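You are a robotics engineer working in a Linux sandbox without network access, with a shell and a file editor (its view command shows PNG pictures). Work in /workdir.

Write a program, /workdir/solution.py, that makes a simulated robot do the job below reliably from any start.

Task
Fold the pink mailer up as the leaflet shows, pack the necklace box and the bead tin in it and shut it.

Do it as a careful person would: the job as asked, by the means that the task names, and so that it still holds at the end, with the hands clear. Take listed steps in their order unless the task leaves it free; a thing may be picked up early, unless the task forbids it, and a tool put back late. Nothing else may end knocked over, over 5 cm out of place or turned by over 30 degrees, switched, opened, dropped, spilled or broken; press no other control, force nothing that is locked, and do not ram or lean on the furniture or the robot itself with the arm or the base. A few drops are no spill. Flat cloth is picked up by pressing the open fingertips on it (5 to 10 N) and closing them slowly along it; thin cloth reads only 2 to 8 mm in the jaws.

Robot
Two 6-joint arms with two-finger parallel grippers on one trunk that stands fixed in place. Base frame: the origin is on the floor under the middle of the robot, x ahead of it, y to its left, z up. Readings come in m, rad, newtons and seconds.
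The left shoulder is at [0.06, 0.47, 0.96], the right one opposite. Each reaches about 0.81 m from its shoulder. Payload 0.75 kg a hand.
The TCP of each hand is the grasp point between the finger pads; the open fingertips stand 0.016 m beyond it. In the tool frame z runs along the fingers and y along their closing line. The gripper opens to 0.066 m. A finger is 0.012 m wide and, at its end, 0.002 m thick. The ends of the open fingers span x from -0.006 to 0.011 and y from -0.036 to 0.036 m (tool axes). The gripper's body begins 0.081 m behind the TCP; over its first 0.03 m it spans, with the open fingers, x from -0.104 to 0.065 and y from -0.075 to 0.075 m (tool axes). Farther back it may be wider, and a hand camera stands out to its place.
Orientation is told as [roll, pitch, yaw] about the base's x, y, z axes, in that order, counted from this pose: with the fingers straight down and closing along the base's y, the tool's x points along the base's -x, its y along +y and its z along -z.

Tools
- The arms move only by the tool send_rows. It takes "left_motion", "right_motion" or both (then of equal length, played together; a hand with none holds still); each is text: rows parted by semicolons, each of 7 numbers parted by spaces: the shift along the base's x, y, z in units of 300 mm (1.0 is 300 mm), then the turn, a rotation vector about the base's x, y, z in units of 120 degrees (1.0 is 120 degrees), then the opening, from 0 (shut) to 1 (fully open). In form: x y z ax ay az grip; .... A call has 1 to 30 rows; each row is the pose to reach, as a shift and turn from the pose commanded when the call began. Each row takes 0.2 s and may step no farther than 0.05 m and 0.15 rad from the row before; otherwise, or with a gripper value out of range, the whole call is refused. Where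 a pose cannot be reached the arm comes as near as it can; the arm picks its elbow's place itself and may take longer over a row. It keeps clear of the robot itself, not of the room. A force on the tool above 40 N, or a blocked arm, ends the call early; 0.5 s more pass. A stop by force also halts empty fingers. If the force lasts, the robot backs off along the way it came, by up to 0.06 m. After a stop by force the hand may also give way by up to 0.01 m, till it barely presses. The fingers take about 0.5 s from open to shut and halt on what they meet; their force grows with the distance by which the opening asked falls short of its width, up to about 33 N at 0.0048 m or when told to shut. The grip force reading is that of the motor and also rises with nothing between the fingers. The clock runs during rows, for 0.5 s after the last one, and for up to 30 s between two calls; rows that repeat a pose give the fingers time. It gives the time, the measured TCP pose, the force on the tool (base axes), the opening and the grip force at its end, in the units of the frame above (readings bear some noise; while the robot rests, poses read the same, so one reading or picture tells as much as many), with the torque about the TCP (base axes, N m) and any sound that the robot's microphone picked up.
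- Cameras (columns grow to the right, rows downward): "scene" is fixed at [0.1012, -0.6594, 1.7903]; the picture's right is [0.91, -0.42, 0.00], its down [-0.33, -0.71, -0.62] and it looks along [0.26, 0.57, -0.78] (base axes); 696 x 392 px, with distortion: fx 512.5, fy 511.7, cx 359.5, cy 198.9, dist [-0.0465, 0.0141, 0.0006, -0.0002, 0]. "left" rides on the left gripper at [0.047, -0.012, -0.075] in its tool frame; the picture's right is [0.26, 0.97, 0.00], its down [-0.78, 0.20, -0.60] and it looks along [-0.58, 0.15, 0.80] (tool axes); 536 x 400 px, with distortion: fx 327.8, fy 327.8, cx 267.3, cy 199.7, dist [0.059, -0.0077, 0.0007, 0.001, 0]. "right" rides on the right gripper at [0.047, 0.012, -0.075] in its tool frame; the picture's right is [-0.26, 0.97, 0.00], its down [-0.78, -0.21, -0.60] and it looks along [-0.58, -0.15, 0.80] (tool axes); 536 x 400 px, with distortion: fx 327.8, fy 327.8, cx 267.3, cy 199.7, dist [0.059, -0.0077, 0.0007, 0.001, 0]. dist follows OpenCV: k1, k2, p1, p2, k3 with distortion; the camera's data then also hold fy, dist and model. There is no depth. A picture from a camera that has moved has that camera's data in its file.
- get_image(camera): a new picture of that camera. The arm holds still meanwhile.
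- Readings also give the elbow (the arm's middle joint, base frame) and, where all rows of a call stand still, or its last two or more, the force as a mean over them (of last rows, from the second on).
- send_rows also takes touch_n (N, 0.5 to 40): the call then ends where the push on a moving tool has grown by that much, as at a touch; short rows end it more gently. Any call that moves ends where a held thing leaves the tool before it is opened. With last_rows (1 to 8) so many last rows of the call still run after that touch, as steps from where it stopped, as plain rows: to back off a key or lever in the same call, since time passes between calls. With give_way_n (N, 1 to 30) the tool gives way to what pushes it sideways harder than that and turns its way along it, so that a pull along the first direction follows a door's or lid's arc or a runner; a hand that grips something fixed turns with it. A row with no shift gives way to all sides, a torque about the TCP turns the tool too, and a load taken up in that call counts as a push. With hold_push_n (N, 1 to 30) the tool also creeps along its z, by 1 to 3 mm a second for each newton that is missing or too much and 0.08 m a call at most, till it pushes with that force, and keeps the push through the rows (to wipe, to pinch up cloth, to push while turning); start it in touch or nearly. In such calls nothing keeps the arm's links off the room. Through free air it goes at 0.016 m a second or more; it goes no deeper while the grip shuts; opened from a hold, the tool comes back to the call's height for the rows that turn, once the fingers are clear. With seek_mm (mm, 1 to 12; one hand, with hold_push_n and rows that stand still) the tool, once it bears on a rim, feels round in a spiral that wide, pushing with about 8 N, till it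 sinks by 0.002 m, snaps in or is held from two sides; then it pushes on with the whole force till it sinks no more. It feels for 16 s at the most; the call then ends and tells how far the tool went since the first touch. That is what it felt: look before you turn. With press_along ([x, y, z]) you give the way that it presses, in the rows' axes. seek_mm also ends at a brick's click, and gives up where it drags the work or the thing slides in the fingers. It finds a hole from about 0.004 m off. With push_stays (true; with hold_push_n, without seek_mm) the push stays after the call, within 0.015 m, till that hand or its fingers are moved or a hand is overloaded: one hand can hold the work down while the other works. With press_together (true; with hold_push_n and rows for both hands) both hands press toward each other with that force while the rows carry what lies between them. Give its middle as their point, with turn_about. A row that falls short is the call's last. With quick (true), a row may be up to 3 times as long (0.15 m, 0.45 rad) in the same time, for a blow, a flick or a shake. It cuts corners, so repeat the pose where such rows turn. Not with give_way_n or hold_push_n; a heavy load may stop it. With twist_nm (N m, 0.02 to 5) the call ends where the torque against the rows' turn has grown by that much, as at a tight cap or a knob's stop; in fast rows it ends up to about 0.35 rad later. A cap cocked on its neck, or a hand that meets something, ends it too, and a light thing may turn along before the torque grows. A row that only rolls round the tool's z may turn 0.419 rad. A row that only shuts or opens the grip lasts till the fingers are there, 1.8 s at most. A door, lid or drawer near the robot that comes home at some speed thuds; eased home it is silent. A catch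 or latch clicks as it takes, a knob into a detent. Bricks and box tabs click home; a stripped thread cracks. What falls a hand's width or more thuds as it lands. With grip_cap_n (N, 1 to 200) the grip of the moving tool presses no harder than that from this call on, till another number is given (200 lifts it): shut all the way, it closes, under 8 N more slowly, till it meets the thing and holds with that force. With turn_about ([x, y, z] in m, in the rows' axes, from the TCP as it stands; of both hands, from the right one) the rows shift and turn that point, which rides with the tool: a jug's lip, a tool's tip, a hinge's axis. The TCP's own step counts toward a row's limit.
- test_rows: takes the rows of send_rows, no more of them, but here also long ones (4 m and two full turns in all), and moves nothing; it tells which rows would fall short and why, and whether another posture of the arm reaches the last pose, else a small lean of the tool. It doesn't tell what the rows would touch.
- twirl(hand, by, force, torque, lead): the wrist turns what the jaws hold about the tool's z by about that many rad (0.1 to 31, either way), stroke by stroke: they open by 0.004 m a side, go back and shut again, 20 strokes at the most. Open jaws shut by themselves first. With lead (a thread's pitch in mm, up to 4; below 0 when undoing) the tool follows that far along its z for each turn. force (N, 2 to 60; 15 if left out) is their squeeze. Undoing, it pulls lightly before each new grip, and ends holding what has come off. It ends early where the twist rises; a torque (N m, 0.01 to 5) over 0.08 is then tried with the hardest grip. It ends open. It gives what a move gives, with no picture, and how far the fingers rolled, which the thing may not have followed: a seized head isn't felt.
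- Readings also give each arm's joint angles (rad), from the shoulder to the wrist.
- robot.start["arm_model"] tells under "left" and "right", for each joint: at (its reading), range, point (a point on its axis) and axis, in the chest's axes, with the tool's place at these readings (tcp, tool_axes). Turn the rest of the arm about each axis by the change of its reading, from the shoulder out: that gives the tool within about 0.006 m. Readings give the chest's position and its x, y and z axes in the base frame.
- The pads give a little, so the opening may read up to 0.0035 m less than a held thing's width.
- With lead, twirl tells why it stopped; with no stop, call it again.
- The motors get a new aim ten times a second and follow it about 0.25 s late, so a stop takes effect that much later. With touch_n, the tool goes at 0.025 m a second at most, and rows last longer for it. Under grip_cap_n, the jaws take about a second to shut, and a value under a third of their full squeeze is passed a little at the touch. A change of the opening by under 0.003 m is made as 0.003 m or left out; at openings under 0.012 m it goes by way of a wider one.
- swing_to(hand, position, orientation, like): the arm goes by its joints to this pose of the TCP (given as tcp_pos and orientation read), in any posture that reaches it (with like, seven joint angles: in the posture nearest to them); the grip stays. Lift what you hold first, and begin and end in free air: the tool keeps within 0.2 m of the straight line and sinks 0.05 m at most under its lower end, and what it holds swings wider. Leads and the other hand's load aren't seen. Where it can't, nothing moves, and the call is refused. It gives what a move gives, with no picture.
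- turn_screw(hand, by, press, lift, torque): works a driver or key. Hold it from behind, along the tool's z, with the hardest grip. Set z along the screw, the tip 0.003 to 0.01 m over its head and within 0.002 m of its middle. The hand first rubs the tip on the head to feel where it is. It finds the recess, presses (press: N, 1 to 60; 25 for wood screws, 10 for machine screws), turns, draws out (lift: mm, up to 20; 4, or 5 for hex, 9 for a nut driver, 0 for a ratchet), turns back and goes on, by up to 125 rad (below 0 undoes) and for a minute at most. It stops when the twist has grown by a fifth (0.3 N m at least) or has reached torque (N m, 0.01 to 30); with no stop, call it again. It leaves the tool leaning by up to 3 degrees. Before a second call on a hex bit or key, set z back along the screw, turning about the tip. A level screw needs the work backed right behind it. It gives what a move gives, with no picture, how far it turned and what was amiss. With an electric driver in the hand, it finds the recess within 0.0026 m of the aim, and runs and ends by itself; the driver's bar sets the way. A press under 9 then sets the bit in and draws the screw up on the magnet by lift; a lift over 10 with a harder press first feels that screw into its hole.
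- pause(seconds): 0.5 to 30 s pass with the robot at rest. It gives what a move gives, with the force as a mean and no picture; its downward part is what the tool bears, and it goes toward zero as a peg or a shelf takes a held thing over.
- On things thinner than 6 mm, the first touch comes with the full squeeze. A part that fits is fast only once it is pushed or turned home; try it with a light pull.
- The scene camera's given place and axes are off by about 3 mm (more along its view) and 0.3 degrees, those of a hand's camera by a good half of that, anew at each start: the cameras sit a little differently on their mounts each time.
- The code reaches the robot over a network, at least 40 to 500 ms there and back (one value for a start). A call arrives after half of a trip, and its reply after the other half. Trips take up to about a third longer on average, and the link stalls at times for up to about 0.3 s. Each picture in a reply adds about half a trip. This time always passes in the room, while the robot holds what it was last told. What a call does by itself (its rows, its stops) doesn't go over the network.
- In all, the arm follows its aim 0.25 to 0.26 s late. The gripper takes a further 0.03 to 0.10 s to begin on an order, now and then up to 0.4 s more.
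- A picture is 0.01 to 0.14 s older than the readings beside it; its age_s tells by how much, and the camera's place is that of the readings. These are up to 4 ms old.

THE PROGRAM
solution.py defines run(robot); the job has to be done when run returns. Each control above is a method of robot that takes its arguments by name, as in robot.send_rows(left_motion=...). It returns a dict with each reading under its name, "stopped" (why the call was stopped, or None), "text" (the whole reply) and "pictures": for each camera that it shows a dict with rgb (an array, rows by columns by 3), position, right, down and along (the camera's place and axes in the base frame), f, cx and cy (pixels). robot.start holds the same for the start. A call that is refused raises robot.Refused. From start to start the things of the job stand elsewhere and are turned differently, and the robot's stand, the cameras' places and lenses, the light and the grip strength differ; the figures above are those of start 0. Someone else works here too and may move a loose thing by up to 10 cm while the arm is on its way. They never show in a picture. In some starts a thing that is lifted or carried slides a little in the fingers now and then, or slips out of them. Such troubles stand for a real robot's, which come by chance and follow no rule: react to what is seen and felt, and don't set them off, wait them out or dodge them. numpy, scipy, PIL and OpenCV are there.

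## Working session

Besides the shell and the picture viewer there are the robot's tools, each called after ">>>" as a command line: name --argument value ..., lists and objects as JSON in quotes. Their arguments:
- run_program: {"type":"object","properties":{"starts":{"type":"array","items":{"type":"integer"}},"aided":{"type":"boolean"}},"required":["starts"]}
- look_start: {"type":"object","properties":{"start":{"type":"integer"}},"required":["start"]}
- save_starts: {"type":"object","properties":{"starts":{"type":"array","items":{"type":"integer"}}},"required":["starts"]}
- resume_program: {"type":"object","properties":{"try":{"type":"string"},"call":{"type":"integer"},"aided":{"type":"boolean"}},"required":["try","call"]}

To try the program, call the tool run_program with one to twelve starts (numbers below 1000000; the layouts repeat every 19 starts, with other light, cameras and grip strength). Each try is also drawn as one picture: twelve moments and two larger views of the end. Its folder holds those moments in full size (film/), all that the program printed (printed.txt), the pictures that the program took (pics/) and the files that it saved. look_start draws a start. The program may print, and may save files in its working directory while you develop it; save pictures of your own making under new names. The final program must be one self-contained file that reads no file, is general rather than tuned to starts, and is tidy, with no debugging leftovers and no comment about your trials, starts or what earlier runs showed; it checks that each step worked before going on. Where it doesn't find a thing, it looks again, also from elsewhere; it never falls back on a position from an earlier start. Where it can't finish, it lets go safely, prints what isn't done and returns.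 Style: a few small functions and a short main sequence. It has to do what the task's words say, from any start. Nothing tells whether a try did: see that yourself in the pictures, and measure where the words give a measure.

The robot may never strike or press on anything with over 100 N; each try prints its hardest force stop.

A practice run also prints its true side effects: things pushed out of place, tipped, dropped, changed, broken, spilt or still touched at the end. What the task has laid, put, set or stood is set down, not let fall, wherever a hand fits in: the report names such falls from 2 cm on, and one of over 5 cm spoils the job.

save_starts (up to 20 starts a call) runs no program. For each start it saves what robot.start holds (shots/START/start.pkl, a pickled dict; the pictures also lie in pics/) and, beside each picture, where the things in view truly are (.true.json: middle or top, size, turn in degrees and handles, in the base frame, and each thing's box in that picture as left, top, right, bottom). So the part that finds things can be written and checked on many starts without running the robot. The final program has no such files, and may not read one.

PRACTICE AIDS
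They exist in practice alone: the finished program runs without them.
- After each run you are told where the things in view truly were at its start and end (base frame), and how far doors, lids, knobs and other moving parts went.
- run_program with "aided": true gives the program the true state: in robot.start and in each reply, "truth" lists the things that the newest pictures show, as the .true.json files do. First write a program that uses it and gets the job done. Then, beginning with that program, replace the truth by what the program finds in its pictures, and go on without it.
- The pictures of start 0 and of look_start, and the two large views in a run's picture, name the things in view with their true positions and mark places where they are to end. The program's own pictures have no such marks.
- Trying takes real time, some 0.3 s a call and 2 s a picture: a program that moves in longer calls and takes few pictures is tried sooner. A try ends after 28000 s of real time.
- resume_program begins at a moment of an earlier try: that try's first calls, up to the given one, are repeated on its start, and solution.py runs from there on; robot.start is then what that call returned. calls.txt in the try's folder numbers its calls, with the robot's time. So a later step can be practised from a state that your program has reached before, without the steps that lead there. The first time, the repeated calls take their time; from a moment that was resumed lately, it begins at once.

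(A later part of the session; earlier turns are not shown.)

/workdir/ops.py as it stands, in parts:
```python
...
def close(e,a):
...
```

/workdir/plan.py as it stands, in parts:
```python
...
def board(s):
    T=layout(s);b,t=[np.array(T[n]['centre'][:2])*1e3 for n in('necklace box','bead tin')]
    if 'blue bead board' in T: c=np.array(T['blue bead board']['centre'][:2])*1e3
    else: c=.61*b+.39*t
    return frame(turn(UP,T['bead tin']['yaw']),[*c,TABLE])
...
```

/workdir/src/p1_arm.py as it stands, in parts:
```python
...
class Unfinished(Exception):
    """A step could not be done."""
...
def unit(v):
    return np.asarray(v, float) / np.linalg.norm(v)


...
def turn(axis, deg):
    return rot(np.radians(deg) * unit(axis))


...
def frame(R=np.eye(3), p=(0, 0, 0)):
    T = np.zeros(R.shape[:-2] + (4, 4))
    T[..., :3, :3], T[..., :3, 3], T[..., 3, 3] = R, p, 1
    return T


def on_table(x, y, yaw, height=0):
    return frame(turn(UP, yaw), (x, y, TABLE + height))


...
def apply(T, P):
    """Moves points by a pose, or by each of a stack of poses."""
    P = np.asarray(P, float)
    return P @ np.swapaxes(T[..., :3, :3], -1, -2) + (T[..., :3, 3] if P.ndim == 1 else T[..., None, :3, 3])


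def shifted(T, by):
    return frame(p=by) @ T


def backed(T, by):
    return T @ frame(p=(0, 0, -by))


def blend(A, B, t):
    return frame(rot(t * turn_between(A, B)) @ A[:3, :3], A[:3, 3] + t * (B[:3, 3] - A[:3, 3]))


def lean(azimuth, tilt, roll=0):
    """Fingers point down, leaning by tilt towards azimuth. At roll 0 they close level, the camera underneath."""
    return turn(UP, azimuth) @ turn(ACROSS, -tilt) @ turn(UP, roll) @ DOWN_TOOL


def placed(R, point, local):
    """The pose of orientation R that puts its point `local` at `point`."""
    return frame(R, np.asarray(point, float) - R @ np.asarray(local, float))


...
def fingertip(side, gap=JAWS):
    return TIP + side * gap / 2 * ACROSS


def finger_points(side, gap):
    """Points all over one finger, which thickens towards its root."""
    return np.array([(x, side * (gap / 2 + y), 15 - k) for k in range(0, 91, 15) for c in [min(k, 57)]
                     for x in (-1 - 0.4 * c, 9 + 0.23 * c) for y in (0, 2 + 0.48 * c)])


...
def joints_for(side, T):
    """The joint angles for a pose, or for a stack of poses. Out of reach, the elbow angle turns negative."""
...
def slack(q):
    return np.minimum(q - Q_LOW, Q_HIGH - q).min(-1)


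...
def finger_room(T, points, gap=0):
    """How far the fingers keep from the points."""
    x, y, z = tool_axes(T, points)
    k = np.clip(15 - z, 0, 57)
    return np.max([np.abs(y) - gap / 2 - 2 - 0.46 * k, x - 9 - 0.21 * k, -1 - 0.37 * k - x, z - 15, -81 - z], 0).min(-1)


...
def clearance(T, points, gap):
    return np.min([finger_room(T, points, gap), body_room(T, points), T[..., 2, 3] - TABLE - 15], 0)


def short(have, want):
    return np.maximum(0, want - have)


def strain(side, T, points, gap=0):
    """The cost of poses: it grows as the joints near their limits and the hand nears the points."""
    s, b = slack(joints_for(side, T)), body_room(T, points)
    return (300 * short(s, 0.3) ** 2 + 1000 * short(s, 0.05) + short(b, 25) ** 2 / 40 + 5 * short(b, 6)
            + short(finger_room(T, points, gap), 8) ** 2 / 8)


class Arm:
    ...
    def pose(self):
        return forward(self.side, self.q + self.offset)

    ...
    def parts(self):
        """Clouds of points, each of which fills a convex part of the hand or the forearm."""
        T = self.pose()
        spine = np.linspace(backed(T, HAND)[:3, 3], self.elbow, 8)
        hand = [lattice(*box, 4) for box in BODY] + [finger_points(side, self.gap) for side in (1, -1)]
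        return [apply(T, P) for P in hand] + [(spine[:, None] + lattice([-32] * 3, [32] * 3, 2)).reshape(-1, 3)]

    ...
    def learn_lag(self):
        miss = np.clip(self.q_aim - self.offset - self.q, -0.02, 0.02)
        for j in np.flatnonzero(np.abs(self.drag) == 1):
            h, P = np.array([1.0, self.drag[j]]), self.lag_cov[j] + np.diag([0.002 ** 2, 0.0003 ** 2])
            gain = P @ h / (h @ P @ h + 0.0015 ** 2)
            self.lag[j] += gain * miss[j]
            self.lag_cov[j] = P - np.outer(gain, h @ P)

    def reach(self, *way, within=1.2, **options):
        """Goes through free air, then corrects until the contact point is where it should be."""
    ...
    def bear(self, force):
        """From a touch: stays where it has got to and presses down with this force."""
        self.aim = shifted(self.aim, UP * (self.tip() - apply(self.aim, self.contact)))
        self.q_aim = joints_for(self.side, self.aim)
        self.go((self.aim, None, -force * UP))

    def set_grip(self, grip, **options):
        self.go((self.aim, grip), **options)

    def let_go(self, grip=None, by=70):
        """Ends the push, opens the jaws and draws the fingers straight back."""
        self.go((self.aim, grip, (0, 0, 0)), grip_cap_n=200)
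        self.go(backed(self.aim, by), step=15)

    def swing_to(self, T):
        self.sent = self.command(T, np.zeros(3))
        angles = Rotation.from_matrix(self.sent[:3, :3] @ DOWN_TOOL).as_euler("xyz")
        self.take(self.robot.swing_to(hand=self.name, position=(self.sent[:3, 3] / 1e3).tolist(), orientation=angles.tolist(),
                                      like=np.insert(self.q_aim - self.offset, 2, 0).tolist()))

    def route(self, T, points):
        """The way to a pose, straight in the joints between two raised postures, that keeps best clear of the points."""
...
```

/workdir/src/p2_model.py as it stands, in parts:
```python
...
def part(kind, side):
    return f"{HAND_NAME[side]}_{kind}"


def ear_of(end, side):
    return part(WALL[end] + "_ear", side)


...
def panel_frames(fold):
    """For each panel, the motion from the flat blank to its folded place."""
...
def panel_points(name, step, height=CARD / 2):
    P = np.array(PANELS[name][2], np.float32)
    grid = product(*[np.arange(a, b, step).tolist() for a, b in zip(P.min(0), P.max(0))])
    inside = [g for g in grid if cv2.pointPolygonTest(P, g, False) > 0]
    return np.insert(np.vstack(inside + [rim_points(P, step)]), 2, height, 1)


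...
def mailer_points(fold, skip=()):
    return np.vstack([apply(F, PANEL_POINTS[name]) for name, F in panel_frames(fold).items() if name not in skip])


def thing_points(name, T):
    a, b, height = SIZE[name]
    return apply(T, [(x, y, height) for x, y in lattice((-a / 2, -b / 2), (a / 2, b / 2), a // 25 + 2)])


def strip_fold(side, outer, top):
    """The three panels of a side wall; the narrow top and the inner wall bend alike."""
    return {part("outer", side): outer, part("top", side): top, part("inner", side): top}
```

```bash
cd /workdir/src && cat > p3_sight.py <<'E'


# ------------------------------------------------------------------ seeing
# The mailer's state is one vector: x, y and yaw of its base, then the angle of each crease.

def camera_pose(pic):
    u, _, vt = np.linalg.svd(np.array([pic["right"], pic["down"], pic["along"]]).T)
    return frame(u @ vt, np.array(pic["position"]) * 1e3)


def project(lens, X):
    z = np.maximum(X[..., 2], 1.0)
    x, y = X[..., 0] / z, X[..., 1] / z
    k1, k2, p1, p2, k3 = lens["dist"]
    r2 = np.minimum(x * x + y * y, 2)
    d = 1 + r2 * (k1 + r2 * (k2 + r2 * k3))
    return np.stack([lens["f"] * (x * d + 2 * p1 * x * y + p2 * (r2 + 2 * x * x)) + lens["cx"],
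                     lens["fy"] * (y * d + p1 * (r2 + 2 * y * y) + 2 * p2 * x * y) + lens["cy"]], -1)


def sample(image, pixels):
    """The image at these (fractional) pixels; zero beyond its border."""
    grid = pixels.reshape(len(pixels), -1, 2).astype(np.float32)
    return cv2.remap(image, grid, None, cv2.INTER_LINEAR).reshape(pixels.shape[:-1] + image.shape[2:])


def open_sight(arm, lens, camera, gap):
    """An image that is 1 where neither the arm's own fingers nor the other arm stand in the camera's way."""
    sight = np.ones(lens["rgb"].shape[:2], np.float32)
    fingers = [apply(inv(arm.mount), finger_points(side, gap)) for side in (1, -1)]
    for X in fingers + [apply(inv(camera), P) for P in arm.other.parts()]:
        if (X[:, 2] > 8).any():
            hull = cv2.convexHull(project(lens, X[X[:, 2] > 8]).astype(np.int32))
            cv2.fillConvexPoly(sight, hull, 0)
    return cv2.erode(sight, np.ones((15, 15), np.uint8), borderValue=0)


def edge_model(step=6):
    """Points along the outlines: their panel, their place, the way into the card, and the crease they lie on, if any."""
    rows = []
    for name, outline, solid in [(name, PANELS[name][2], 1) for name in PANELS] + [("base", slot, -1) for slot in SLOTS]:
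        P = np.array(outline, np.float32)
        sense = solid * np.sign(cv2.contourArea(P, True))
        for a, b in zip(P, np.roll(P, -1, 0)):
            n, d = int(np.linalg.norm(b - a) / step + 0.3), unit(b - a)
            on = [k for k, crease in enumerate(CREASES) for parent, out, line in [PANELS[crease]]
                  if name in (crease, parent) and np.abs((np.array([a, b]) - line[0]) @ out).max() < 0.5]
            rows += [(list(PANELS).index(name), *(a + (k + 0.5) / n * (b - a)), 0, -sense * d[1], sense * d[0], 0, (on + [-1])[0])
                     for k in range(n)]
    rows = np.array(rows)
    return rows[:, 0].astype(int), rows[:, 1:4], rows[:, 4:7], rows[:, 7].astype(int)


def panel_map():
    """The flat blank as an image of panel numbers."""
    image = np.full((600, 700), 255, np.uint8)
    for k, (_, _, outline) in enumerate(PANELS.values()):
        cv2.fillPoly(image, [np.rint(np.array(outline) + 300).astype(np.int32)], k)
    return image


EDGE_PANEL, EDGE_AT, EDGE_INWARD, EDGE_CREASE = edge_model()
PANEL_MAP = panel_map()


def panel_poses(state):
    return on_table(*state[:3]) @ np.array(list(panel_frames(dict(zip(CREASES, state[3:]))).values()))


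def carried(T, panel, P):
    """Each point moved by the pose of its panel."""
    return np.einsum("...nij,nj->...ni", T[..., panel, :3, :3], P) + T[..., panel, :3, 3]


def edges_in_sight(T, state, lens, sight):
    """For panel poses in the camera's frame: panel, place, pixel and outward normal of the edge points that show."""
    eyes = inv(T)[:, :3, 3]
    P = EDGE_AT + np.outer(eyes[EDGE_PANEL, 2] > CARD / 2, CARD * UP)
    ray = eyes[EDGE_PANEL] - P
    ok = (np.abs(ray[:, 2]) > 0.1 * np.linalg.norm(ray, axis=1)) & ((EDGE_CREASE < 0) | (np.abs(state[3:][EDGE_CREASE]) > 25))
    X = carried(T, EDGE_PANEL, P)
    pixel = project(lens, X)
    ok &= (X[:, 2] > 30) & (sample(sight, pixel) > 0.99)
    panel, P, inward, pixel = EDGE_PANEL[ok], P[ok], EDGE_INWARD[ok], pixel[ok]
    inside = carried(T, panel, P + 2.5 * inward)
    rays = apply(inv(T), inside) - eyes[:, None]
    share = (CARD / 2 - eyes[:, 2:]) / (rays[..., 2] + 1e-9)
    u, v = np.moveaxis(np.clip(eyes[:, None, :2] + share[..., None] * rays[..., :2] + 300.5, 0, (699, 599)).astype(int), -1, 0)
    ok = ~((share > 0) & (share < 0.997) & (PANEL_MAP[v, u] == np.arange(len(T))[:, None])).any(0)
    normal = (project(lens, carried(T, panel, P + np.cross(inward, UP))) - pixel) @ [[0, 1], [-1, 0]]
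    normal *= np.sign(((pixel - project(lens, inside)) * normal).sum(1))[:, None] / (np.linalg.norm(normal, axis=1)[:, None] + 1e-9)
    return panel[ok], P[ok], pixel[ok], normal[ok]


def slopes(nudged, edges, lens):
    """How far each edge point moves along its normal in each of a stack of slightly changed panel poses."""
    panel, P, pixel, normal = edges
    return ((project(lens, carried(nudged, panel, P)) - pixel) * normal).sum(-1).T
E
cat > p4_bench.py <<'E'


# ------------------------------------------------------------------ what the robot knows

class Bench:
    """The two arms, and what is known of the mailer and the things on the table."""

    def __init__(self, robot):
        self.robot, self.random = robot, np.random.default_rng(0)
        self.left, self.right = Arm(robot, "left"), Arm(robot, "right")
        self.left.other, self.right.other = self.right, self.left
        self.arm = {LEFT: self.left, RIGHT: self.right}
        self.lens = robot.start["pictures"]
        self.place, self.fold = np.array([380.0, 200.0, 0.0]), dict.fromkeys(CREASES, 0.0)
        self.things, self.table_span = {}, None

    @property
    def M(self):
        return on_table(*self.place)

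    @property
    def state(self):
        return np.r_[self.place, list(self.fold.values())]

    def panel(self, name, fold=()):
        """The pose of a panel, if these creases had these angles."""
        return self.M @ panel_frames({**self.fold, **dict(fold)})[name]

    def obstacles(self, arm, skip=(), fold=(), above=-1):
        P = np.vstack([apply(self.M, mailer_points({**self.fold, **dict(fold)}, skip)), *arm.other.parts(),
                       *[thing_points(name, T) for name, T in self.things.items() if name not in skip]])
        return P[P[:, 2] > TABLE + above]

    def travel(self, arm, T, grip=None):
        """Takes a hand through free air to a pose."""
        for _ in range(2):
            way = arm.route(T, self.obstacles(arm))
            if arm.reach((way[0], grip, (0, 0, 0)), *way[1:], step=36, swing=7):
                return
        raise Unfinished(f"the {arm.name} hand cannot get to its work")

    def approach(self, arm, T, grip, back=45):
        self.travel(arm, backed(T, back), grip)
        arm.reach(T)

    def viewpoints(self, arm, target, distance):
        T = placed(LEANS, target, (5, -0.17 * distance, distance)) @ inv(arm.mount)
        T = T[slack(joints_for(arm.side, T)) > 0.3]
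        T = T[clearance(T, self.obstacles(arm)[::2], JAWS) > 40]
        effort = np.linalg.norm(joints_for(arm.side, T) - arm.q_aim, axis=1)
        some = np.argsort(effort + 3 * self.random.random(len(T)))[:70]
        return T[some], effort[some]

    def best_view(self, arm, names, known):
        """The pose from which the camera tells most about the mailer's place and these creases, beyond what is known."""
        state, lens, poses = self.state, self.lens[arm.name], panel_poses(self.state)
        wanted = [0, 1, 2] + [3 + CREASES.index(name) for name in names]
        nudged = np.array([panel_poses(state + 0.1 * np.eye(len(state))[k]) for k in wanted])
        middles = [apply(self.panel(name), PANEL_POINTS[name].mean(0)) for name in ["base", *names]]
        options = []
        for distance in (260, 340):
            for T, effort in zip(*self.viewpoints(arm, np.mean(middles, 0), distance)):
                eye = inv(T @ arm.mount)
                edges = edges_in_sight(eye @ poses, state, lens, open_sight(arm, lens, inv(eye), JAWS))
                J = slopes(eye @ nudged, edges, lens)
                told = known + J.T @ J * 100
                options.append((np.log(np.diag(inv(told))).mean() + 0.12 * effort, T, told))
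        if not options:
            raise Unfinished(f"the {arm.name} hand cannot get a view of the mailer")
        return min(options, key=lambda option: option[0])[1:]

    def look(self, arm, *names, views=2):
        """Measures the mailer's place and creases, above all the named ones."""
        known, seen = np.eye(3 + len(names)), []
        for _ in range(views):
            T, known = self.best_view(arm, names, known)
            self.travel(arm, T, 1)
            seen.append(View(arm))
        self.measure(seen, names)
E
cat > p5_work.py <<'E'


# ------------------------------------------------------------------ choosing how to move

def poses_of(way):
    return np.array([point[0] if isinstance(point, tuple) else point for point in way])


def way_cost(arm, way, points, gap=0):
    T = poses_of(way)
    return strain(arm.side, T, points, gap).max() + 10 * (np.diff(joints_for(arm.side, T), axis=0) ** 2).sum()


def easiest(arm, make_way, options, points, gap=0, dislike=lambda *option: 0):
    """The option whose way suits the arm best and keeps clear of the points."""
    return min(options, key=lambda option: way_cost(arm, make_way(*option), points, gap) + dislike(*option))


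def cheapest_chain(side, options, costs):
    """One pose out of each set, such that their costs and the joints' travel add up to least."""
    keep = [np.argsort(c)[:250] for c in costs]
    Q = [joints_for(side, T[k]) for T, k in zip(options, keep)]
    total, before = costs[0][keep[0]], []
    for a, b, c, k in zip(Q, Q[1:], costs[1:], keep[1:]):
        D = total[:, None] + 10 * ((a[:, None] - b) ** 2).sum(-1)
        before.append(D.argmin(0))
        total = D.min(0) + c[k]
    pick = [total.argmin()]
    for b in before[::-1]:
        pick.insert(0, b[pick[0]])
    return [T[k[i]] for T, k, i in zip(options, keep, pick)]


def astride(side, tilt, forwards, flip):
    """Fingers that close across a side wall, pointing inwards by tilt and towards the lid by forwards."""
    return turn(ACROSS, -forwards) @ lean(-90 * side, tilt, 90 * flip)


def on_card(panel, at, towards, flip):
    """The tool pose that has a panel between the fingertips, which lie at `at` and point along `towards` on the blank."""
    z, y = unit([*towards, 0]), -flip * UP
    return panel @ placed(np.array([np.cross(y, z), y, z]).T, (*at, CARD / 2), TIP)


def slant(degrees, end, side):
    """The direction on the blank in from one side, slanting in from one end."""
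    return -np.array([end * np.sin(np.radians(degrees)), side * np.cos(np.radians(degrees))])


def repeat(what, done, act, tries=4):
    """Acts until it is seen to be done."""
    for attempt in range(tries):
        if done():
            return
        act(attempt)
    if not done():
        raise Unfinished(what)


# ------------------------------------------------------------------ holding and moving the mailer

def free_place(w, wish, reach_out=0):
    """The place nearest the wish where the mailer lies on the table, well clear of the board."""
    P = mailer_points(w.fold)
    P = P[P[:, 2] < 45][::2]
    P = np.vstack([P, P[P[:, 1] < P[:, 1].min() + 5] - reach_out * ACROSS])
    near, far = w.table_span
    for offset in sorted(product(range(-30, 61, 10), range(0, 240, 10), range(-12, 13, 4)),
                         key=lambda d: np.hypot(d[0], d[1]) + 4 * abs(d[2])):
        place = np.add(wish, offset)
        Q = apply(on_table(*place), P)
        to_board = (np.abs(apply(inv(w.things[BOARD]), Q)) - np.array(SIZE[BOARD]) / 2)[:, :2].max(1).min()
        if to_board > 15 and place[0] > near and Q[:, 0].max() < far:
            return place
    raise Unfinished("there is no room for the mailer")


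def lies_at(w, place):
    return np.linalg.norm(w.place[:2] - place[:2]) < 12 and abs(w.place[2] - place[2]) < 4


def press_on(w, arm, at, tilts, force):
    """Sets both fingertips on the flat card and presses it to the table."""
    def way(azimuth, tilt):
        T = w.M @ placed(lean(azimuth - 90 * arm.side, tilt), (*at, 10), TIP)
        return [shifted(T, 30 * UP), T]

    arm.contact = TIP
    above, near = way(*easiest(arm, way, product((0, -15, 15), tilts), w.obstacles(arm, above=15), JAWS))
    w.travel(arm, above, 0.9)
    arm.reach(near)
    arm.go(shifted(near, -11 * UP), step=3)
    arm.bear(force)


def hold_flat(w, u):
    press_on(w, w.right, (u, -200), (30, 36), 18)


def drag(w, wish):
    """Slides the blank to a place with the left hand's fingertips."""
    def slide(_):
        press_on(w, arm, (-25, 0), (20,), 6)
        held = inv(w.M) @ arm.aim
        moved = on_table(*place[:2], w.place[2]) @ held
        arm.go((arm.aim, None, 3 * unit(moved[:3, 3] - arm.aim[:3, 3]) - 6 * UP), moved, step=8)
        arm.go((moved, None, -6 * UP), on_table(*place) @ held, step=8, swing=2)
        arm.let_go(by=50)
        w.place = place.astype(float)
        w.look(arm)

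    arm, place = w.left, free_place(w, wish)
    repeat("the blank is not moved to its work place", lambda: lies_at(w, place), slide)


def pinch_wall(w, side, height, folds=({},)):
    """Holds the mailer by a finished side wall, out of the way of panels that will take these folds."""
    def way(u, forwards, flip):
        T = w.M @ placed(astride(side, 0, forwards, flip), (u, 95 * side, height), TIP)
        return [shifted(T, (85 - height) * UP), T]

    def pinch(attempt):
        if attempt:
            arm.let_go(0.45)
            w.look(arm)
        own = [part(kind, side) for kind in ("outer", "top", "inner", "front_ear", "back_ear")]
        points = np.vstack([w.obstacles(arm, own, fold, 25) for fold in folds])
        options = product((0, 10, -10, -20), (24, 32, 40, 50, 58), (1, -1))
        above, low = way(*easiest(arm, way, options, points, 30, lambda u, forwards, flip: forwards / 30))
        w.travel(arm, above, 0.45)
        arm.reach(low, step=12)
        arm.set_grip(0)
        arm.bear(8)

    arm = w.arm[side]
    arm.contact = TIP
    repeat("the side wall is not gripped", lambda: arm.push.any() and 6 < arm.gap < 12, pinch)


def carry(w, place):
    """Slides the mailer to a place with the left hand, which holds it by its wall."""
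    arm, start = w.left, w.place
    held = inv(w.M) @ arm.aim
    arm.go((arm.aim, None, (0, 0, 0)))
    arm.reach(*[on_table(*p) @ held for p in np.linspace(start, place, 9)[1:]], step=12, swing=3)
    arm.bear(6)
    w.place = place.astype(float)


# ------------------------------------------------------------------ front and back walls

def pry(w, arm, name, edge, lifted):
    """Slides a fingertip along the table against a flat panel's edge and takes it up by friction. Gives the table's height."""
    def way(flip):
        return [w.M @ placed(astride(side, 18, 0, flip), edge + 8 * out + 35 * UP, fingertip(flip))]

    out, edge = np.array([*PANELS[name][1], 0]), np.array([*edge, 0])
    side = out[1]
    flip, = easiest(arm, way, [(1,), (-1,)], w.obstacles(arm, above=5), JAWS)
    arm.contact = fingertip(flip)

    def tip_at(p):
        return w.M @ placed(astride(side, 18, 0, flip), p, arm.contact)

    w.travel(arm, way(flip)[0], 1)
    arm.reach(tip_at(edge + 7 * out + 7 * UP))
    arm.go(tip_at(edge + 7 * out - 4 * UP), step=3)
    floor = arm.tip()[2] - TABLE
    arm.go(tip_at(edge - 7 * out + (floor - 2) * UP), step=3)
    arm.go(tip_at(edge - 7 * out + (floor + 4) * UP), step=0.4)
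    arc = [panel_frames({k: t * angle for k, angle in lifted.items()})[name] for t in np.linspace(0.14, 1, 8)]
    arm.go(*[tip_at(apply(F, edge - 8 * out + 0.5 * UP) + floor * UP) for F in arc], step=3)
    w.robot.pause(seconds=3)
    arm.go(shifted(arm.aim, 35 * w.M[:3, :3] @ out), step=8)
    w.fold.update({k: angle / 2 for k, angle in lifted.items()})
    w.look(arm, *lifted, views=1)
    return floor


def raise_end_wall(w, end):
    """Folds the front or back wall far over by its left ear, so that it springs back to upright."""
    def handle(wall_angle, ear_angle):
        return on_card(w.panel(ear, {wall: wall_angle, ear: ear_angle}), (102 * end, 126), slant(35, end, LEFT), -end)

    def slide_under():
        arm.contact = fingertip(-end)
        R = (inv(w.M) @ handle(0, 45))[:3, :3]
        outside, near, under = [w.M @ placed(R, (98 * end, v, z), arm.contact) for v, z in ((168, 30), (163, 4), (138, 4))]
        w.travel(arm, outside, 1)
        arm.reach(near)
        arm.go(under, step=5)
        arm.contact = TIP
        arm.go((handle(0, 45), 0.15), step=4)

    def fold_over(attempt):
        if w.fold[wall] < 15:
            repeat(f"the {wall} wall's ear is not lifted", lambda: w.fold[ear] > 9,
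                   lambda _: pry(w, arm, ear, (80 * end, 152), {ear: 40}), 5)
            slide_under()
        else:
            w.approach(arm, handle(w.fold[wall], w.fold[ear]), 0.6)
        arm.set_grip(0)
        if arm.gap > 1:
            swing = [(25, 30), (50, 17), (75, 3), (100, -8), (120, -15), (138, -30)]
            for angles in [a for a in swing if a[0] > w.fold[wall]]:
                arm.go(handle(*angles), step=10)
                arm.learn_lag()
            arm.go((handle(146, -42), None, -6 * UP), (handle(152, -52), None, -10 * UP), (handle(156, -56), None, -14 * UP), step=2)
            w.robot.pause(seconds=14)
            arm.go((handle(138, -30), None, (0, 0, 0)), handle(115, -10), handle(96, 0), handle(94, 30), step=10)
            w.fold.update({wall: 88, ear: 0, ear_of(end, RIGHT): -25})
        arm.let_go(0.7, 60)
        w.look(arm, wall, ear, ear_of(end, RIGHT))

    arm, wall, ear = w.left, WALL[end], ear_of(end, LEFT)
    repeat(f"the {wall} wall is not raised", lambda: w.fold[wall] > 72, fold_over, 3)


def sweep_ear(w, end, side):
    """Draws an ear that has sprung outwards over the flat side wall: one finger holds that down, the other closes."""
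    arm, ear = w.arm[side], ear_of(end, side)
    R = max((lean(-90 * side, 40, roll) for roll in (6, -6)), key=lambda R: R[0, 1] * R[2, 1] * end)
    anchor = -np.sign(R[0, 1]) * end
    u = max(15, end * apply(panel_frames(w.fold)[ear], (106 * end, 152 * side, 0))[0] - 56) * end
    arm.contact = fingertip(anchor)
    way = [w.M @ placed(R, (u, v * side, z), arm.contact) for v, z in ((180, 35), (165, 20), (132, 12), (132, 1))]
    w.travel(arm, way[0], 1)
    arm.reach(way[1])
    arm.go(way[2], step=10)
    arm.go(way[3], step=3)
    arm.bear(5)
    arm.go(*[(arm.aim @ frame(p=anchor * JAWS / 2 * (1 - grip) * ACROSS), grip) for grip in np.linspace(0.91, 0.27, 8)])
    arm.go((shifted(arm.aim, 8 * UP), 0.5, (0, 0, 0)), shifted(arm.aim, 40 * side * w.M[:3, 1] + 60 * UP))
    w.fold[ear] = 10.0
    w.look(arm, ear, WALL[end], views=1)


def ear_way(w, arm, end, side, angles):
    """Poses in which the shut fingertips push on the ear's outer face at each of these angles."""
    ear, options, costs = ear_of(end, side), [], []
    face = panel_points(ear, 5, 0)
    face = face[face[:, 0] * end > 92]
    for angle in angles:
        E, R = w.panel(ear, {ear: angle}), w.M[:3, :3] @ LEANS
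        normal = E[:3, 2]
        T = placed(R[R[:, :, 2] @ normal > -0.1], apply(E, (101 * end, 136 * side, 0)), TIP)
        T = T[np.argsort(-slack(joints_for(arm.side, T)))[:700]]
        for _ in range(6):
            T[:, :3, 3] -= np.outer(short(finger_room(T, apply(E, face)), 1), normal)
        options.append(T)
        costs.append(strain(arm.side, T, w.obstacles(arm, [ear], above=20)) + 2 * (1 - T[:, :3, 2] @ normal))
    return cheapest_chain(arm.side, options, costs)


def fold_ear(w, end, side):
    """Pushes an ear far in, so that it springs back to stand along the side."""
    def push(attempt):
        repeat(f"the {ear} is not drawn in", lambda: w.fold[ear] > 0, lambda _: sweep_ear(w, end, side))
        arm.contact = TIP
        way = ear_way(w, arm, end, side, np.linspace(w.fold[ear] - 16, 150 + 5 * attempt, 9))
        w.approach(arm, way[0], 0)
        arm.go(*way[1:5], step=8)
        arm.learn_lag()
        arm.go(*way[5:], step=8)
        w.robot.pause(seconds=12)
        arm.go(*way[-2:2:-1], backed(way[3], 50), step=10)
        w.fold[ear] = 86.0
        w.look(arm, ear, WALL[end])

    arm, ear = w.arm[side], ear_of(end, side)
    repeat(f"the {ear} is not folded in", lambda: w.fold[ear] > 82, push)


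def square_wall(w, end):
    """Pulls the front or back wall upright by its folded left ear."""
    def on_ear(angle):
        forwards = 27 + end * np.interp(angle, (w.fold[wall], 96), (-6, 6))
        at = apply(panel_frames({wall: angle, ear: 90})[ear], (94.5 * end, 130, CARD / 2))
        return w.M @ placed(astride(LEFT, 0, forwards, 1), at, TIP)

    def pull(_):
        arm.contact = TIP
        w.approach(arm, on_ear(w.fold[wall]), 0.6)
        arm.set_grip(0)
        arm.go(on_ear(96), step=4)
        arm.go(on_ear(90))
        arm.let_go(0.6, 50)
        w.fold[wall] = 88.0
        w.look(arm, wall, ear)

    arm, wall, ear = w.left, WALL[end], ear_of(end, LEFT)
    repeat(f"the {wall} wall is not upright", lambda: w.fold[wall] > 84, pull)


# ------------------------------------------------------------------ side walls

def roll_way(w, side, forwards, flip):
    """One fingertip gets under the strip, raises it and rolls it in; the other comes down outside, and they close."""
    def behind(outer, top):
        return apply(panel_frames(strip_fold(side, outer, top))[part("inner", side)], (0, 210 * side, 0))[1:] * (side, 1)

    # each key: v and z of the inner fingertip, tilt, share of the lean towards the lid, gap
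    keys = [(262, 45, 38, 0, 0), (242, 7, 38, 0, 0), (214, 9, 38, 0, 0), (202, 34, 38, 0, 0)]
    keys += [(*behind(outer, top), *rest) for outer, top, *rest in (
        (20, 25, 38, 0.15, 0), (45, 25, 32, 0.4, 15), (68, 27, 25, 0.65, 40), (88, 32, 16, 1, 66), (90, 42, 10, 1, 66),
        (90, 50, 8, 1, 60), (90, 58, 5, 1, 55), (90, 66, 2, 1, 48), (90, 72, 0, 1, 41))]
    keys += [(101 - gap, z, 0, 1, gap) for gap, z in ((38, 22), (34, 12), (26, 10), (18, 9), (11, 9))]
    return [(w.M @ placed(astride(side, tilt, share * forwards, flip), (0, v * side, z), fingertip(-flip, gap)), gap / JAWS)
            for v, z, tilt, share, gap in keys]


def roll_in(w, side, make_room):
    """Raises a side wall and rolls its inner part in, until the tabs click."""
    def lifted():
        return w.fold[top] + w.fold[inner] + w.fold[outer] > 16

    def plan(first, last):
        points = w.obstacles(arm, [outer, top, inner, ear_of(BACK, side), ear_of(FRONT, side)], above=70)
        option = easiest(arm, lambda *option: roll_way(w, side, *option)[first:last], product((24, 28, 34, 40), (1, -1)), points, 30)
        return option, roll_way(w, side, *option)

    arm, (outer, top, inner) = w.arm[side], strip_fold(side, 0, 0)
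    repeat("a side wall is not lifted", lifted, lambda _: pry(w, arm, inner, (0, 229 * side), strip_fold(side, 0, 32)), 5)
    arm.contact = TIP
    if w.fold[outer] < 30:
        _, way = plan(0, 7 if make_room else None)
        w.travel(arm, *way[0])
        arm.reach(way[1])
        arm.go(way[2], step=5)
        arm.go(*way[3:7], step=8)
        arm.learn_lag()
        if make_room:
            arm.go(shifted(arm.aim, -20 * side * w.M[:3, 1] - 10 * UP), step=8)
            w.robot.pause(seconds=8)
            arm.go(way[5], way[4], step=12)
            w.fold.update(strip_fold(side, 48, 18))
            w.look(arm, outer, top, inner, views=1)
            make_room()
    option, way = plan(4, None)
    if w.fold[outer] >= 30:
        w.travel(arm, *way[4])
        arm.go(*way[5:7], step=8)
    arm.go(*way[7:9], step=8)
    arm.learn_lag()
    arm.go(*way[9:13], step=4)
    arm.go(*way[13:], (way[-1][0], 0), step=3)
    seat_tabs(w, side, *option)
    w.fold.update(strip_fold(side, 90, 90))
    w.look(arm, outer, top, inner)


def seat_tabs(w, side, forwards, flip):
    """Slides down the wall with a light pinch, which draws the inner wall's tabs into their slots."""
    arm = w.arm[side]
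    high, low = [w.M @ placed(astride(side, 0, forwards, flip), (0, 95 * side, z), TIP) for z in (42, 8)]
    for _ in range(2):
        arm.set_grip(0.3, grip_cap_n=200)
        arm.reach(high)
        arm.set_grip(0, grip_cap_n=11)
        arm.go(low, step=3)
        if arm.clicks:
            break
    arm.let_go(0.45, 95)


def press_top(w, side):
    """Lays the flank of the shut fingers on the wall's top and presses it level."""
    def way(u, forwards, flip):
        return [w.M @ placed(astride(side, 30, forwards, flip), (u, 83 * side, z), TIP) for z in (90, 68, 54)]

    arm = w.arm[side]
    arm.contact = TIP
    points = w.obstacles(arm, list(strip_fold(side, 0, 0)), above=70)
    above, near, low = way(*easiest(arm, way, product((0, -15), (0, 15, 30), (1, -1)), points))
    w.travel(arm, above, 0)
    arm.reach(near)
    arm.go(low, step=3)
    arm.bear(18)
    w.robot.pause(seconds=4)
    arm.let_go(by=40)


def fold_side_wall(w, side, make_room=None):
    def stands():
        return w.arm[side].clicks and w.fold[part("outer", side)] > 80 and w.fold[part("top", side)] + w.fold[part("inner", side)] > 165

    w.arm[side].clicks = 0
    repeat(f"the {HAND_NAME[side]} wall is not rolled in", stands, lambda _: roll_in(w, side, make_room), 3)
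    press_top(w, side)


# ------------------------------------------------------------------ packing

SPOT = {BOX: (5, -29), TIN: (10, 33)}


def pack_once(w, name):
    def way(grasp_turn, spot_turn, tilt, roll):
        grasp = placed(lean(0, tilt, roll), (2, 0, 6), TIP)
        A, B = w.things[name] @ frame(turn(UP, grasp_turn)) @ grasp, w.M @ frame(turn(UP, spot_turn), (*SPOT[name], CARD)) @ grasp
        return [A, *[shifted(blend(A, B, t), 80 * UP) for t in np.linspace(0, 1, 6)], B]

    arm = w.right
    arm.contact = TIP
    turns = ((0, 180), (0,)) if name == BOX else (range(0, 360, 30), (-30, 0, 20, 40))
    option = easiest(arm, way, product(*turns, (14, 20, 26, 32), (0, 180)), w.obstacles(arm, above=70), 58,
                     lambda grasp_turn, spot_turn, tilt, roll: tilt / 20)
    grasp, *across, spot = way(*option)
    w.travel(arm, shifted(grasp, 50 * UP), 1)
    arm.reach(shifted(grasp, 22 * UP))
    arm.reach(grasp)
    arm.set_grip(0, grip_cap_n=12)
    arm.reach(*across)
    arm.reach(shifted(spot, 15 * UP), step=10)
    arm.go(shifted(spot, -2 * UP), step=4)
    arm.set_grip(min(1, (arm.gap + 8) / JAWS), grip_cap_n=200)
    arm.go(shifted(arm.aim, 80 * UP), step=10)
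    w.things[name] = w.M @ frame(turn(UP, option[1]), (*SPOT[name], CARD))


def pack(w, name):
    def attempt(_):
        pack_once(w, name)
        w.find(name)

    w.find(name)
    repeat(f"the {name} is not packed", lambda: np.all(np.abs(apply(inv(w.M), w.things[name][:3, 3])[:2]) < (40, 65)), attempt)


# ------------------------------------------------------------------ flap, wings and lid

def swing_by_grip(w, arm, name, make_pose, options, peak, skip):
    """Grips a panel of the upright lid and swings it about its crease."""
    def way(*option):
        return [make_pose(angle, *option) for angle in np.linspace(w.fold[name], peak, 11)]

    arm.contact = TIP
    poses = way(*easiest(arm, lambda *option: way(*option)[::2], options, w.obstacles(arm, skip, above=20)))
    w.approach(arm, poses[0], 0.6, 60)
    arm.set_grip(0)
    if arm.gap > 1:
        arm.go(*poses[1:])
        w.robot.pause(seconds=10)
        arm.go(*poses[-2:5:-1])
        w.fold[name] += 0.6 * (peak - w.fold[name])
    arm.let_go(0.5, 65)


def fold_flap(w):
    def on_flap(angle, degrees, flip):
        return on_card(w.panel("flap", {"flap": angle, "lid": w.fold["lid"] - 4}), (278, 68), slant(degrees, BACK, LEFT), flip)

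    def bend(_):
        swing_by_grip(w, w.left, "flap", on_flap, product((0, 15, 30), (1, -1)), 145, ["flap", "lid", "left_wing"])
        w.fold["left_wing"] = -12.0
        w.look(w.left, "flap", "lid", "left_wing")

    repeat("the flap is not folded", lambda: w.fold["flap"] > 70, bend, 3)


def crimp_way(w, side, peak, tilt, roll):
    """One finger sweeps the wing round while the other passes behind the lid; at the end they squeeze the fold."""
    way = []
    for angle in np.linspace(w.fold[part("wing", side)] - 18, peak, 13):
        c, s = np.cos(np.radians(angle)), np.sin(np.radians(angle))
        ahead = 30 * s + np.interp(angle, (0, 90, 150), (-6, 0, 3))
        behind = min(ahead, np.interp(angle, (120, peak), (-8, 0)))
        at = apply(w.panel("lid"), (157, side * (86.7 + 30 * c + 2 * s), (ahead + behind) / 2))
        way.append((placed(w.M[:3, :3] @ lean(-90 * side, tilt, roll), at, TIP), (ahead - behind) / JAWS))
    return way


def fold_wing(w, side):
    """Twists a wing clear over the side wall, with the lid held back, then crimps it far over."""
    def on_wing(angle, u, degrees, flip):
        lid = np.interp(angle - w.fold[wing], (0, 15), (w.fold["lid"], -6))
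        return on_card(w.panel(wing, {wing: angle, "lid": lid}), (u, 121 * side), slant(degrees, BACK, side), flip)

    def twist(_):
        swing_by_grip(w, arm, wing, on_wing, product((175, 195), (10, 25, 40, 55), (1, -1)), 70, [wing])
        w.look(arm, wing, "lid", views=1)

    def crimp(attempt):
        repeat(f"the {wing} is not turned in", lambda: w.fold[wing] > 28, twist, 3)
        option = easiest(arm, lambda *option: crimp_way(w, side, 155, *option)[::4], product((45, 55, 65, 75), (0, 180)),
                         w.obstacles(arm, [wing, "lid"], above=20), 30, lambda tilt, roll: -tilt / 3)
        way = crimp_way(w, side, 155 + 4 * attempt, *option)
        w.approach(arm, *way[0])
        for k in range(1, len(way), 4):
            arm.go(*way[k:k + 4], step=6)
            arm.learn_lag()
        w.robot.pause(seconds=10)
        arm.go(*way[-2:4:-1], backed(way[5][0], 60), step=10)
        w.fold[wing] = 90.0
        w.look(arm, wing, "lid", "flap")

    arm, wing = w.arm[side], part("wing", side)
    repeat(f"the {wing} is not folded", lambda: w.fold[wing] > 83, crimp, 3)


def wedge_way(w, flip):
    """The jaws sit astride the fold between lid and flap, close it to a wedge and take it down into the box."""
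    way, lid, flap = [], w.fold["lid"], w.fold["flap"]
    keys = [(lid, angle, 28) for angle in np.linspace(flap, 120, 5)]
    for lid, flap, depth in keys + [(angle, 120, np.interp(angle, (60, 78), (28, 23))) for angle in np.linspace(lid, 78, 9)[1:]]:
        fold = {"back": 90, "lid": lid, "flap": flap}
        a, ridge = apply(w.panel("lid", fold), [(244 - depth, 0, 0), (244, 0, 0)])
        b = apply(w.panel("flap", fold), (244 + depth, 0, 0))
        y, z = flip * unit(b - a), unit((a + b) / 2 - ridge)
        way.append((placed(np.array([np.cross(y, z), y, z]).T, (a + b) / 2, TIP), min(1, np.linalg.norm(b - a) / JAWS)))
    return way


def on_lid(w, flip, angle, tilt, gap):
    """One fingertip on the lid near its front, the other ahead of the box."""
    R = max((lean(0, tilt, roll) for roll in (90, -90)), key=lambda R: -flip * R[0, 1])
    at = apply(w.panel("lid", {"back": 90, "lid": angle}), (216, 0, 0))
    return placed(w.M[:3, :3] @ R, at, fingertip(-flip, gap)), gap / JAWS


def shut_lid(w):
    def shut(_):
        flip, = easiest(arm, lambda flip: wedge_way(w, flip), [(1,), (-1,)], w.obstacles(arm, ["flap", "lid", "left_wing", "right_wing"], above=20))
        if w.fold["lid"] < 66:
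            way = wedge_way(w, flip)
            w.approach(arm, way[0][0], 1, 50)
            arm.go(*way, step=8)
            arm.go(*[on_lid(w, flip, *key) for key in ((78, 32, 36), (79, 22, 46), (80, 15, 58))], step=4, swing=3)
        else:
            w.approach(arm, *on_lid(w, flip, w.fold["lid"] - 5, 15, 60))
        arm.go(*[on_lid(w, flip, angle, 15, 60) for angle in (85, 90, 94)], step=4)
        arm.go((arm.aim, None, -8 * UP))
        w.robot.pause(seconds=12)
        arm.let_go()
        w.fold.update(lid=90.0, flap=90.0)
        w.look(arm, "lid", "flap")

    arm = w.left
    arm.contact = TIP
    repeat("the lid is not shut", lambda: w.fold["lid"] > 86, shut, 3)
E
cat > p6_main.py <<'E'


# ------------------------------------------------------------------ the job

def step_aside(w, arm):
    arm.contact = TIP
    w.travel(arm, frame(lean(-50 * arm.side, 15), (300, 100 + 330 * arm.side, 960)), 1)


def fold_end_wall(w, end):
    drag(w, {BACK: (320, 130, 0), FRONT: (405, 130, -3)}[end])
    hold_flat(w, 25 * end)
    w.look(w.left, views=1)
    raise_end_wall(w, end)
    if end == BACK:
        w.right.let_go()


def fold_left_side(w):
    for end in (FRONT, BACK):
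        fold_ear(w, end, LEFT)
    for end in (BACK, FRONT):
        square_wall(w, end)
    fold_side_wall(w, LEFT)
    pinch_wall(w, LEFT, 12)
    w.right.let_go()


def fold_right_side(w):
    def come_closer():
        carry(w, free_place(w, (295, 110, 18)))
        w.look(w.right)

    place = free_place(w, (300, 130, 12), 15)
    carry(w, place)
    w.look(w.right)
    for end in (FRONT, BACK):
        fold_ear(w, end, RIGHT)
    fold_side_wall(w, RIGHT, come_closer if place[1] > 150 else None)


def pack_things(w):
    carry(w, free_place(w, (320, 85, 22)))
    w.left.let_go(0.45, 110)
    step_aside(w, w.left)
    w.look(w.right)
    for name in (BOX, TIN):
        pack(w, name)


def fold_lid_parts(w):
    pinch_wall(w, RIGHT, 42, [{"flap": angle} for angle in (0, 40, 80, 120)])
    w.look(w.left, "flap", "lid", "left_wing")
    fold_flap(w)
    fold_wing(w, LEFT)
    pinch_wall(w, LEFT, 42)
    w.right.let_go(0.45)
    w.look(w.right, "right_wing", "lid")
    fold_wing(w, RIGHT)
    step_aside(w, w.right)
    w.left.let_go(0.45)


def close_up(w):
    w.look(w.left, "lid", "flap")
    shut_lid(w)


STEPS = [("finding the things", survey),
         ("the back wall", lambda w: fold_end_wall(w, BACK)),
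         ("the front wall", lambda w: fold_end_wall(w, FRONT)),
         ("the left side", fold_left_side),
         ("the right side", fold_right_side),
         ("packing", pack_things),
         ("the flap and the wings", fold_lid_parts),
         ("shutting the lid", close_up)]
E
```

```text
(no output)
```

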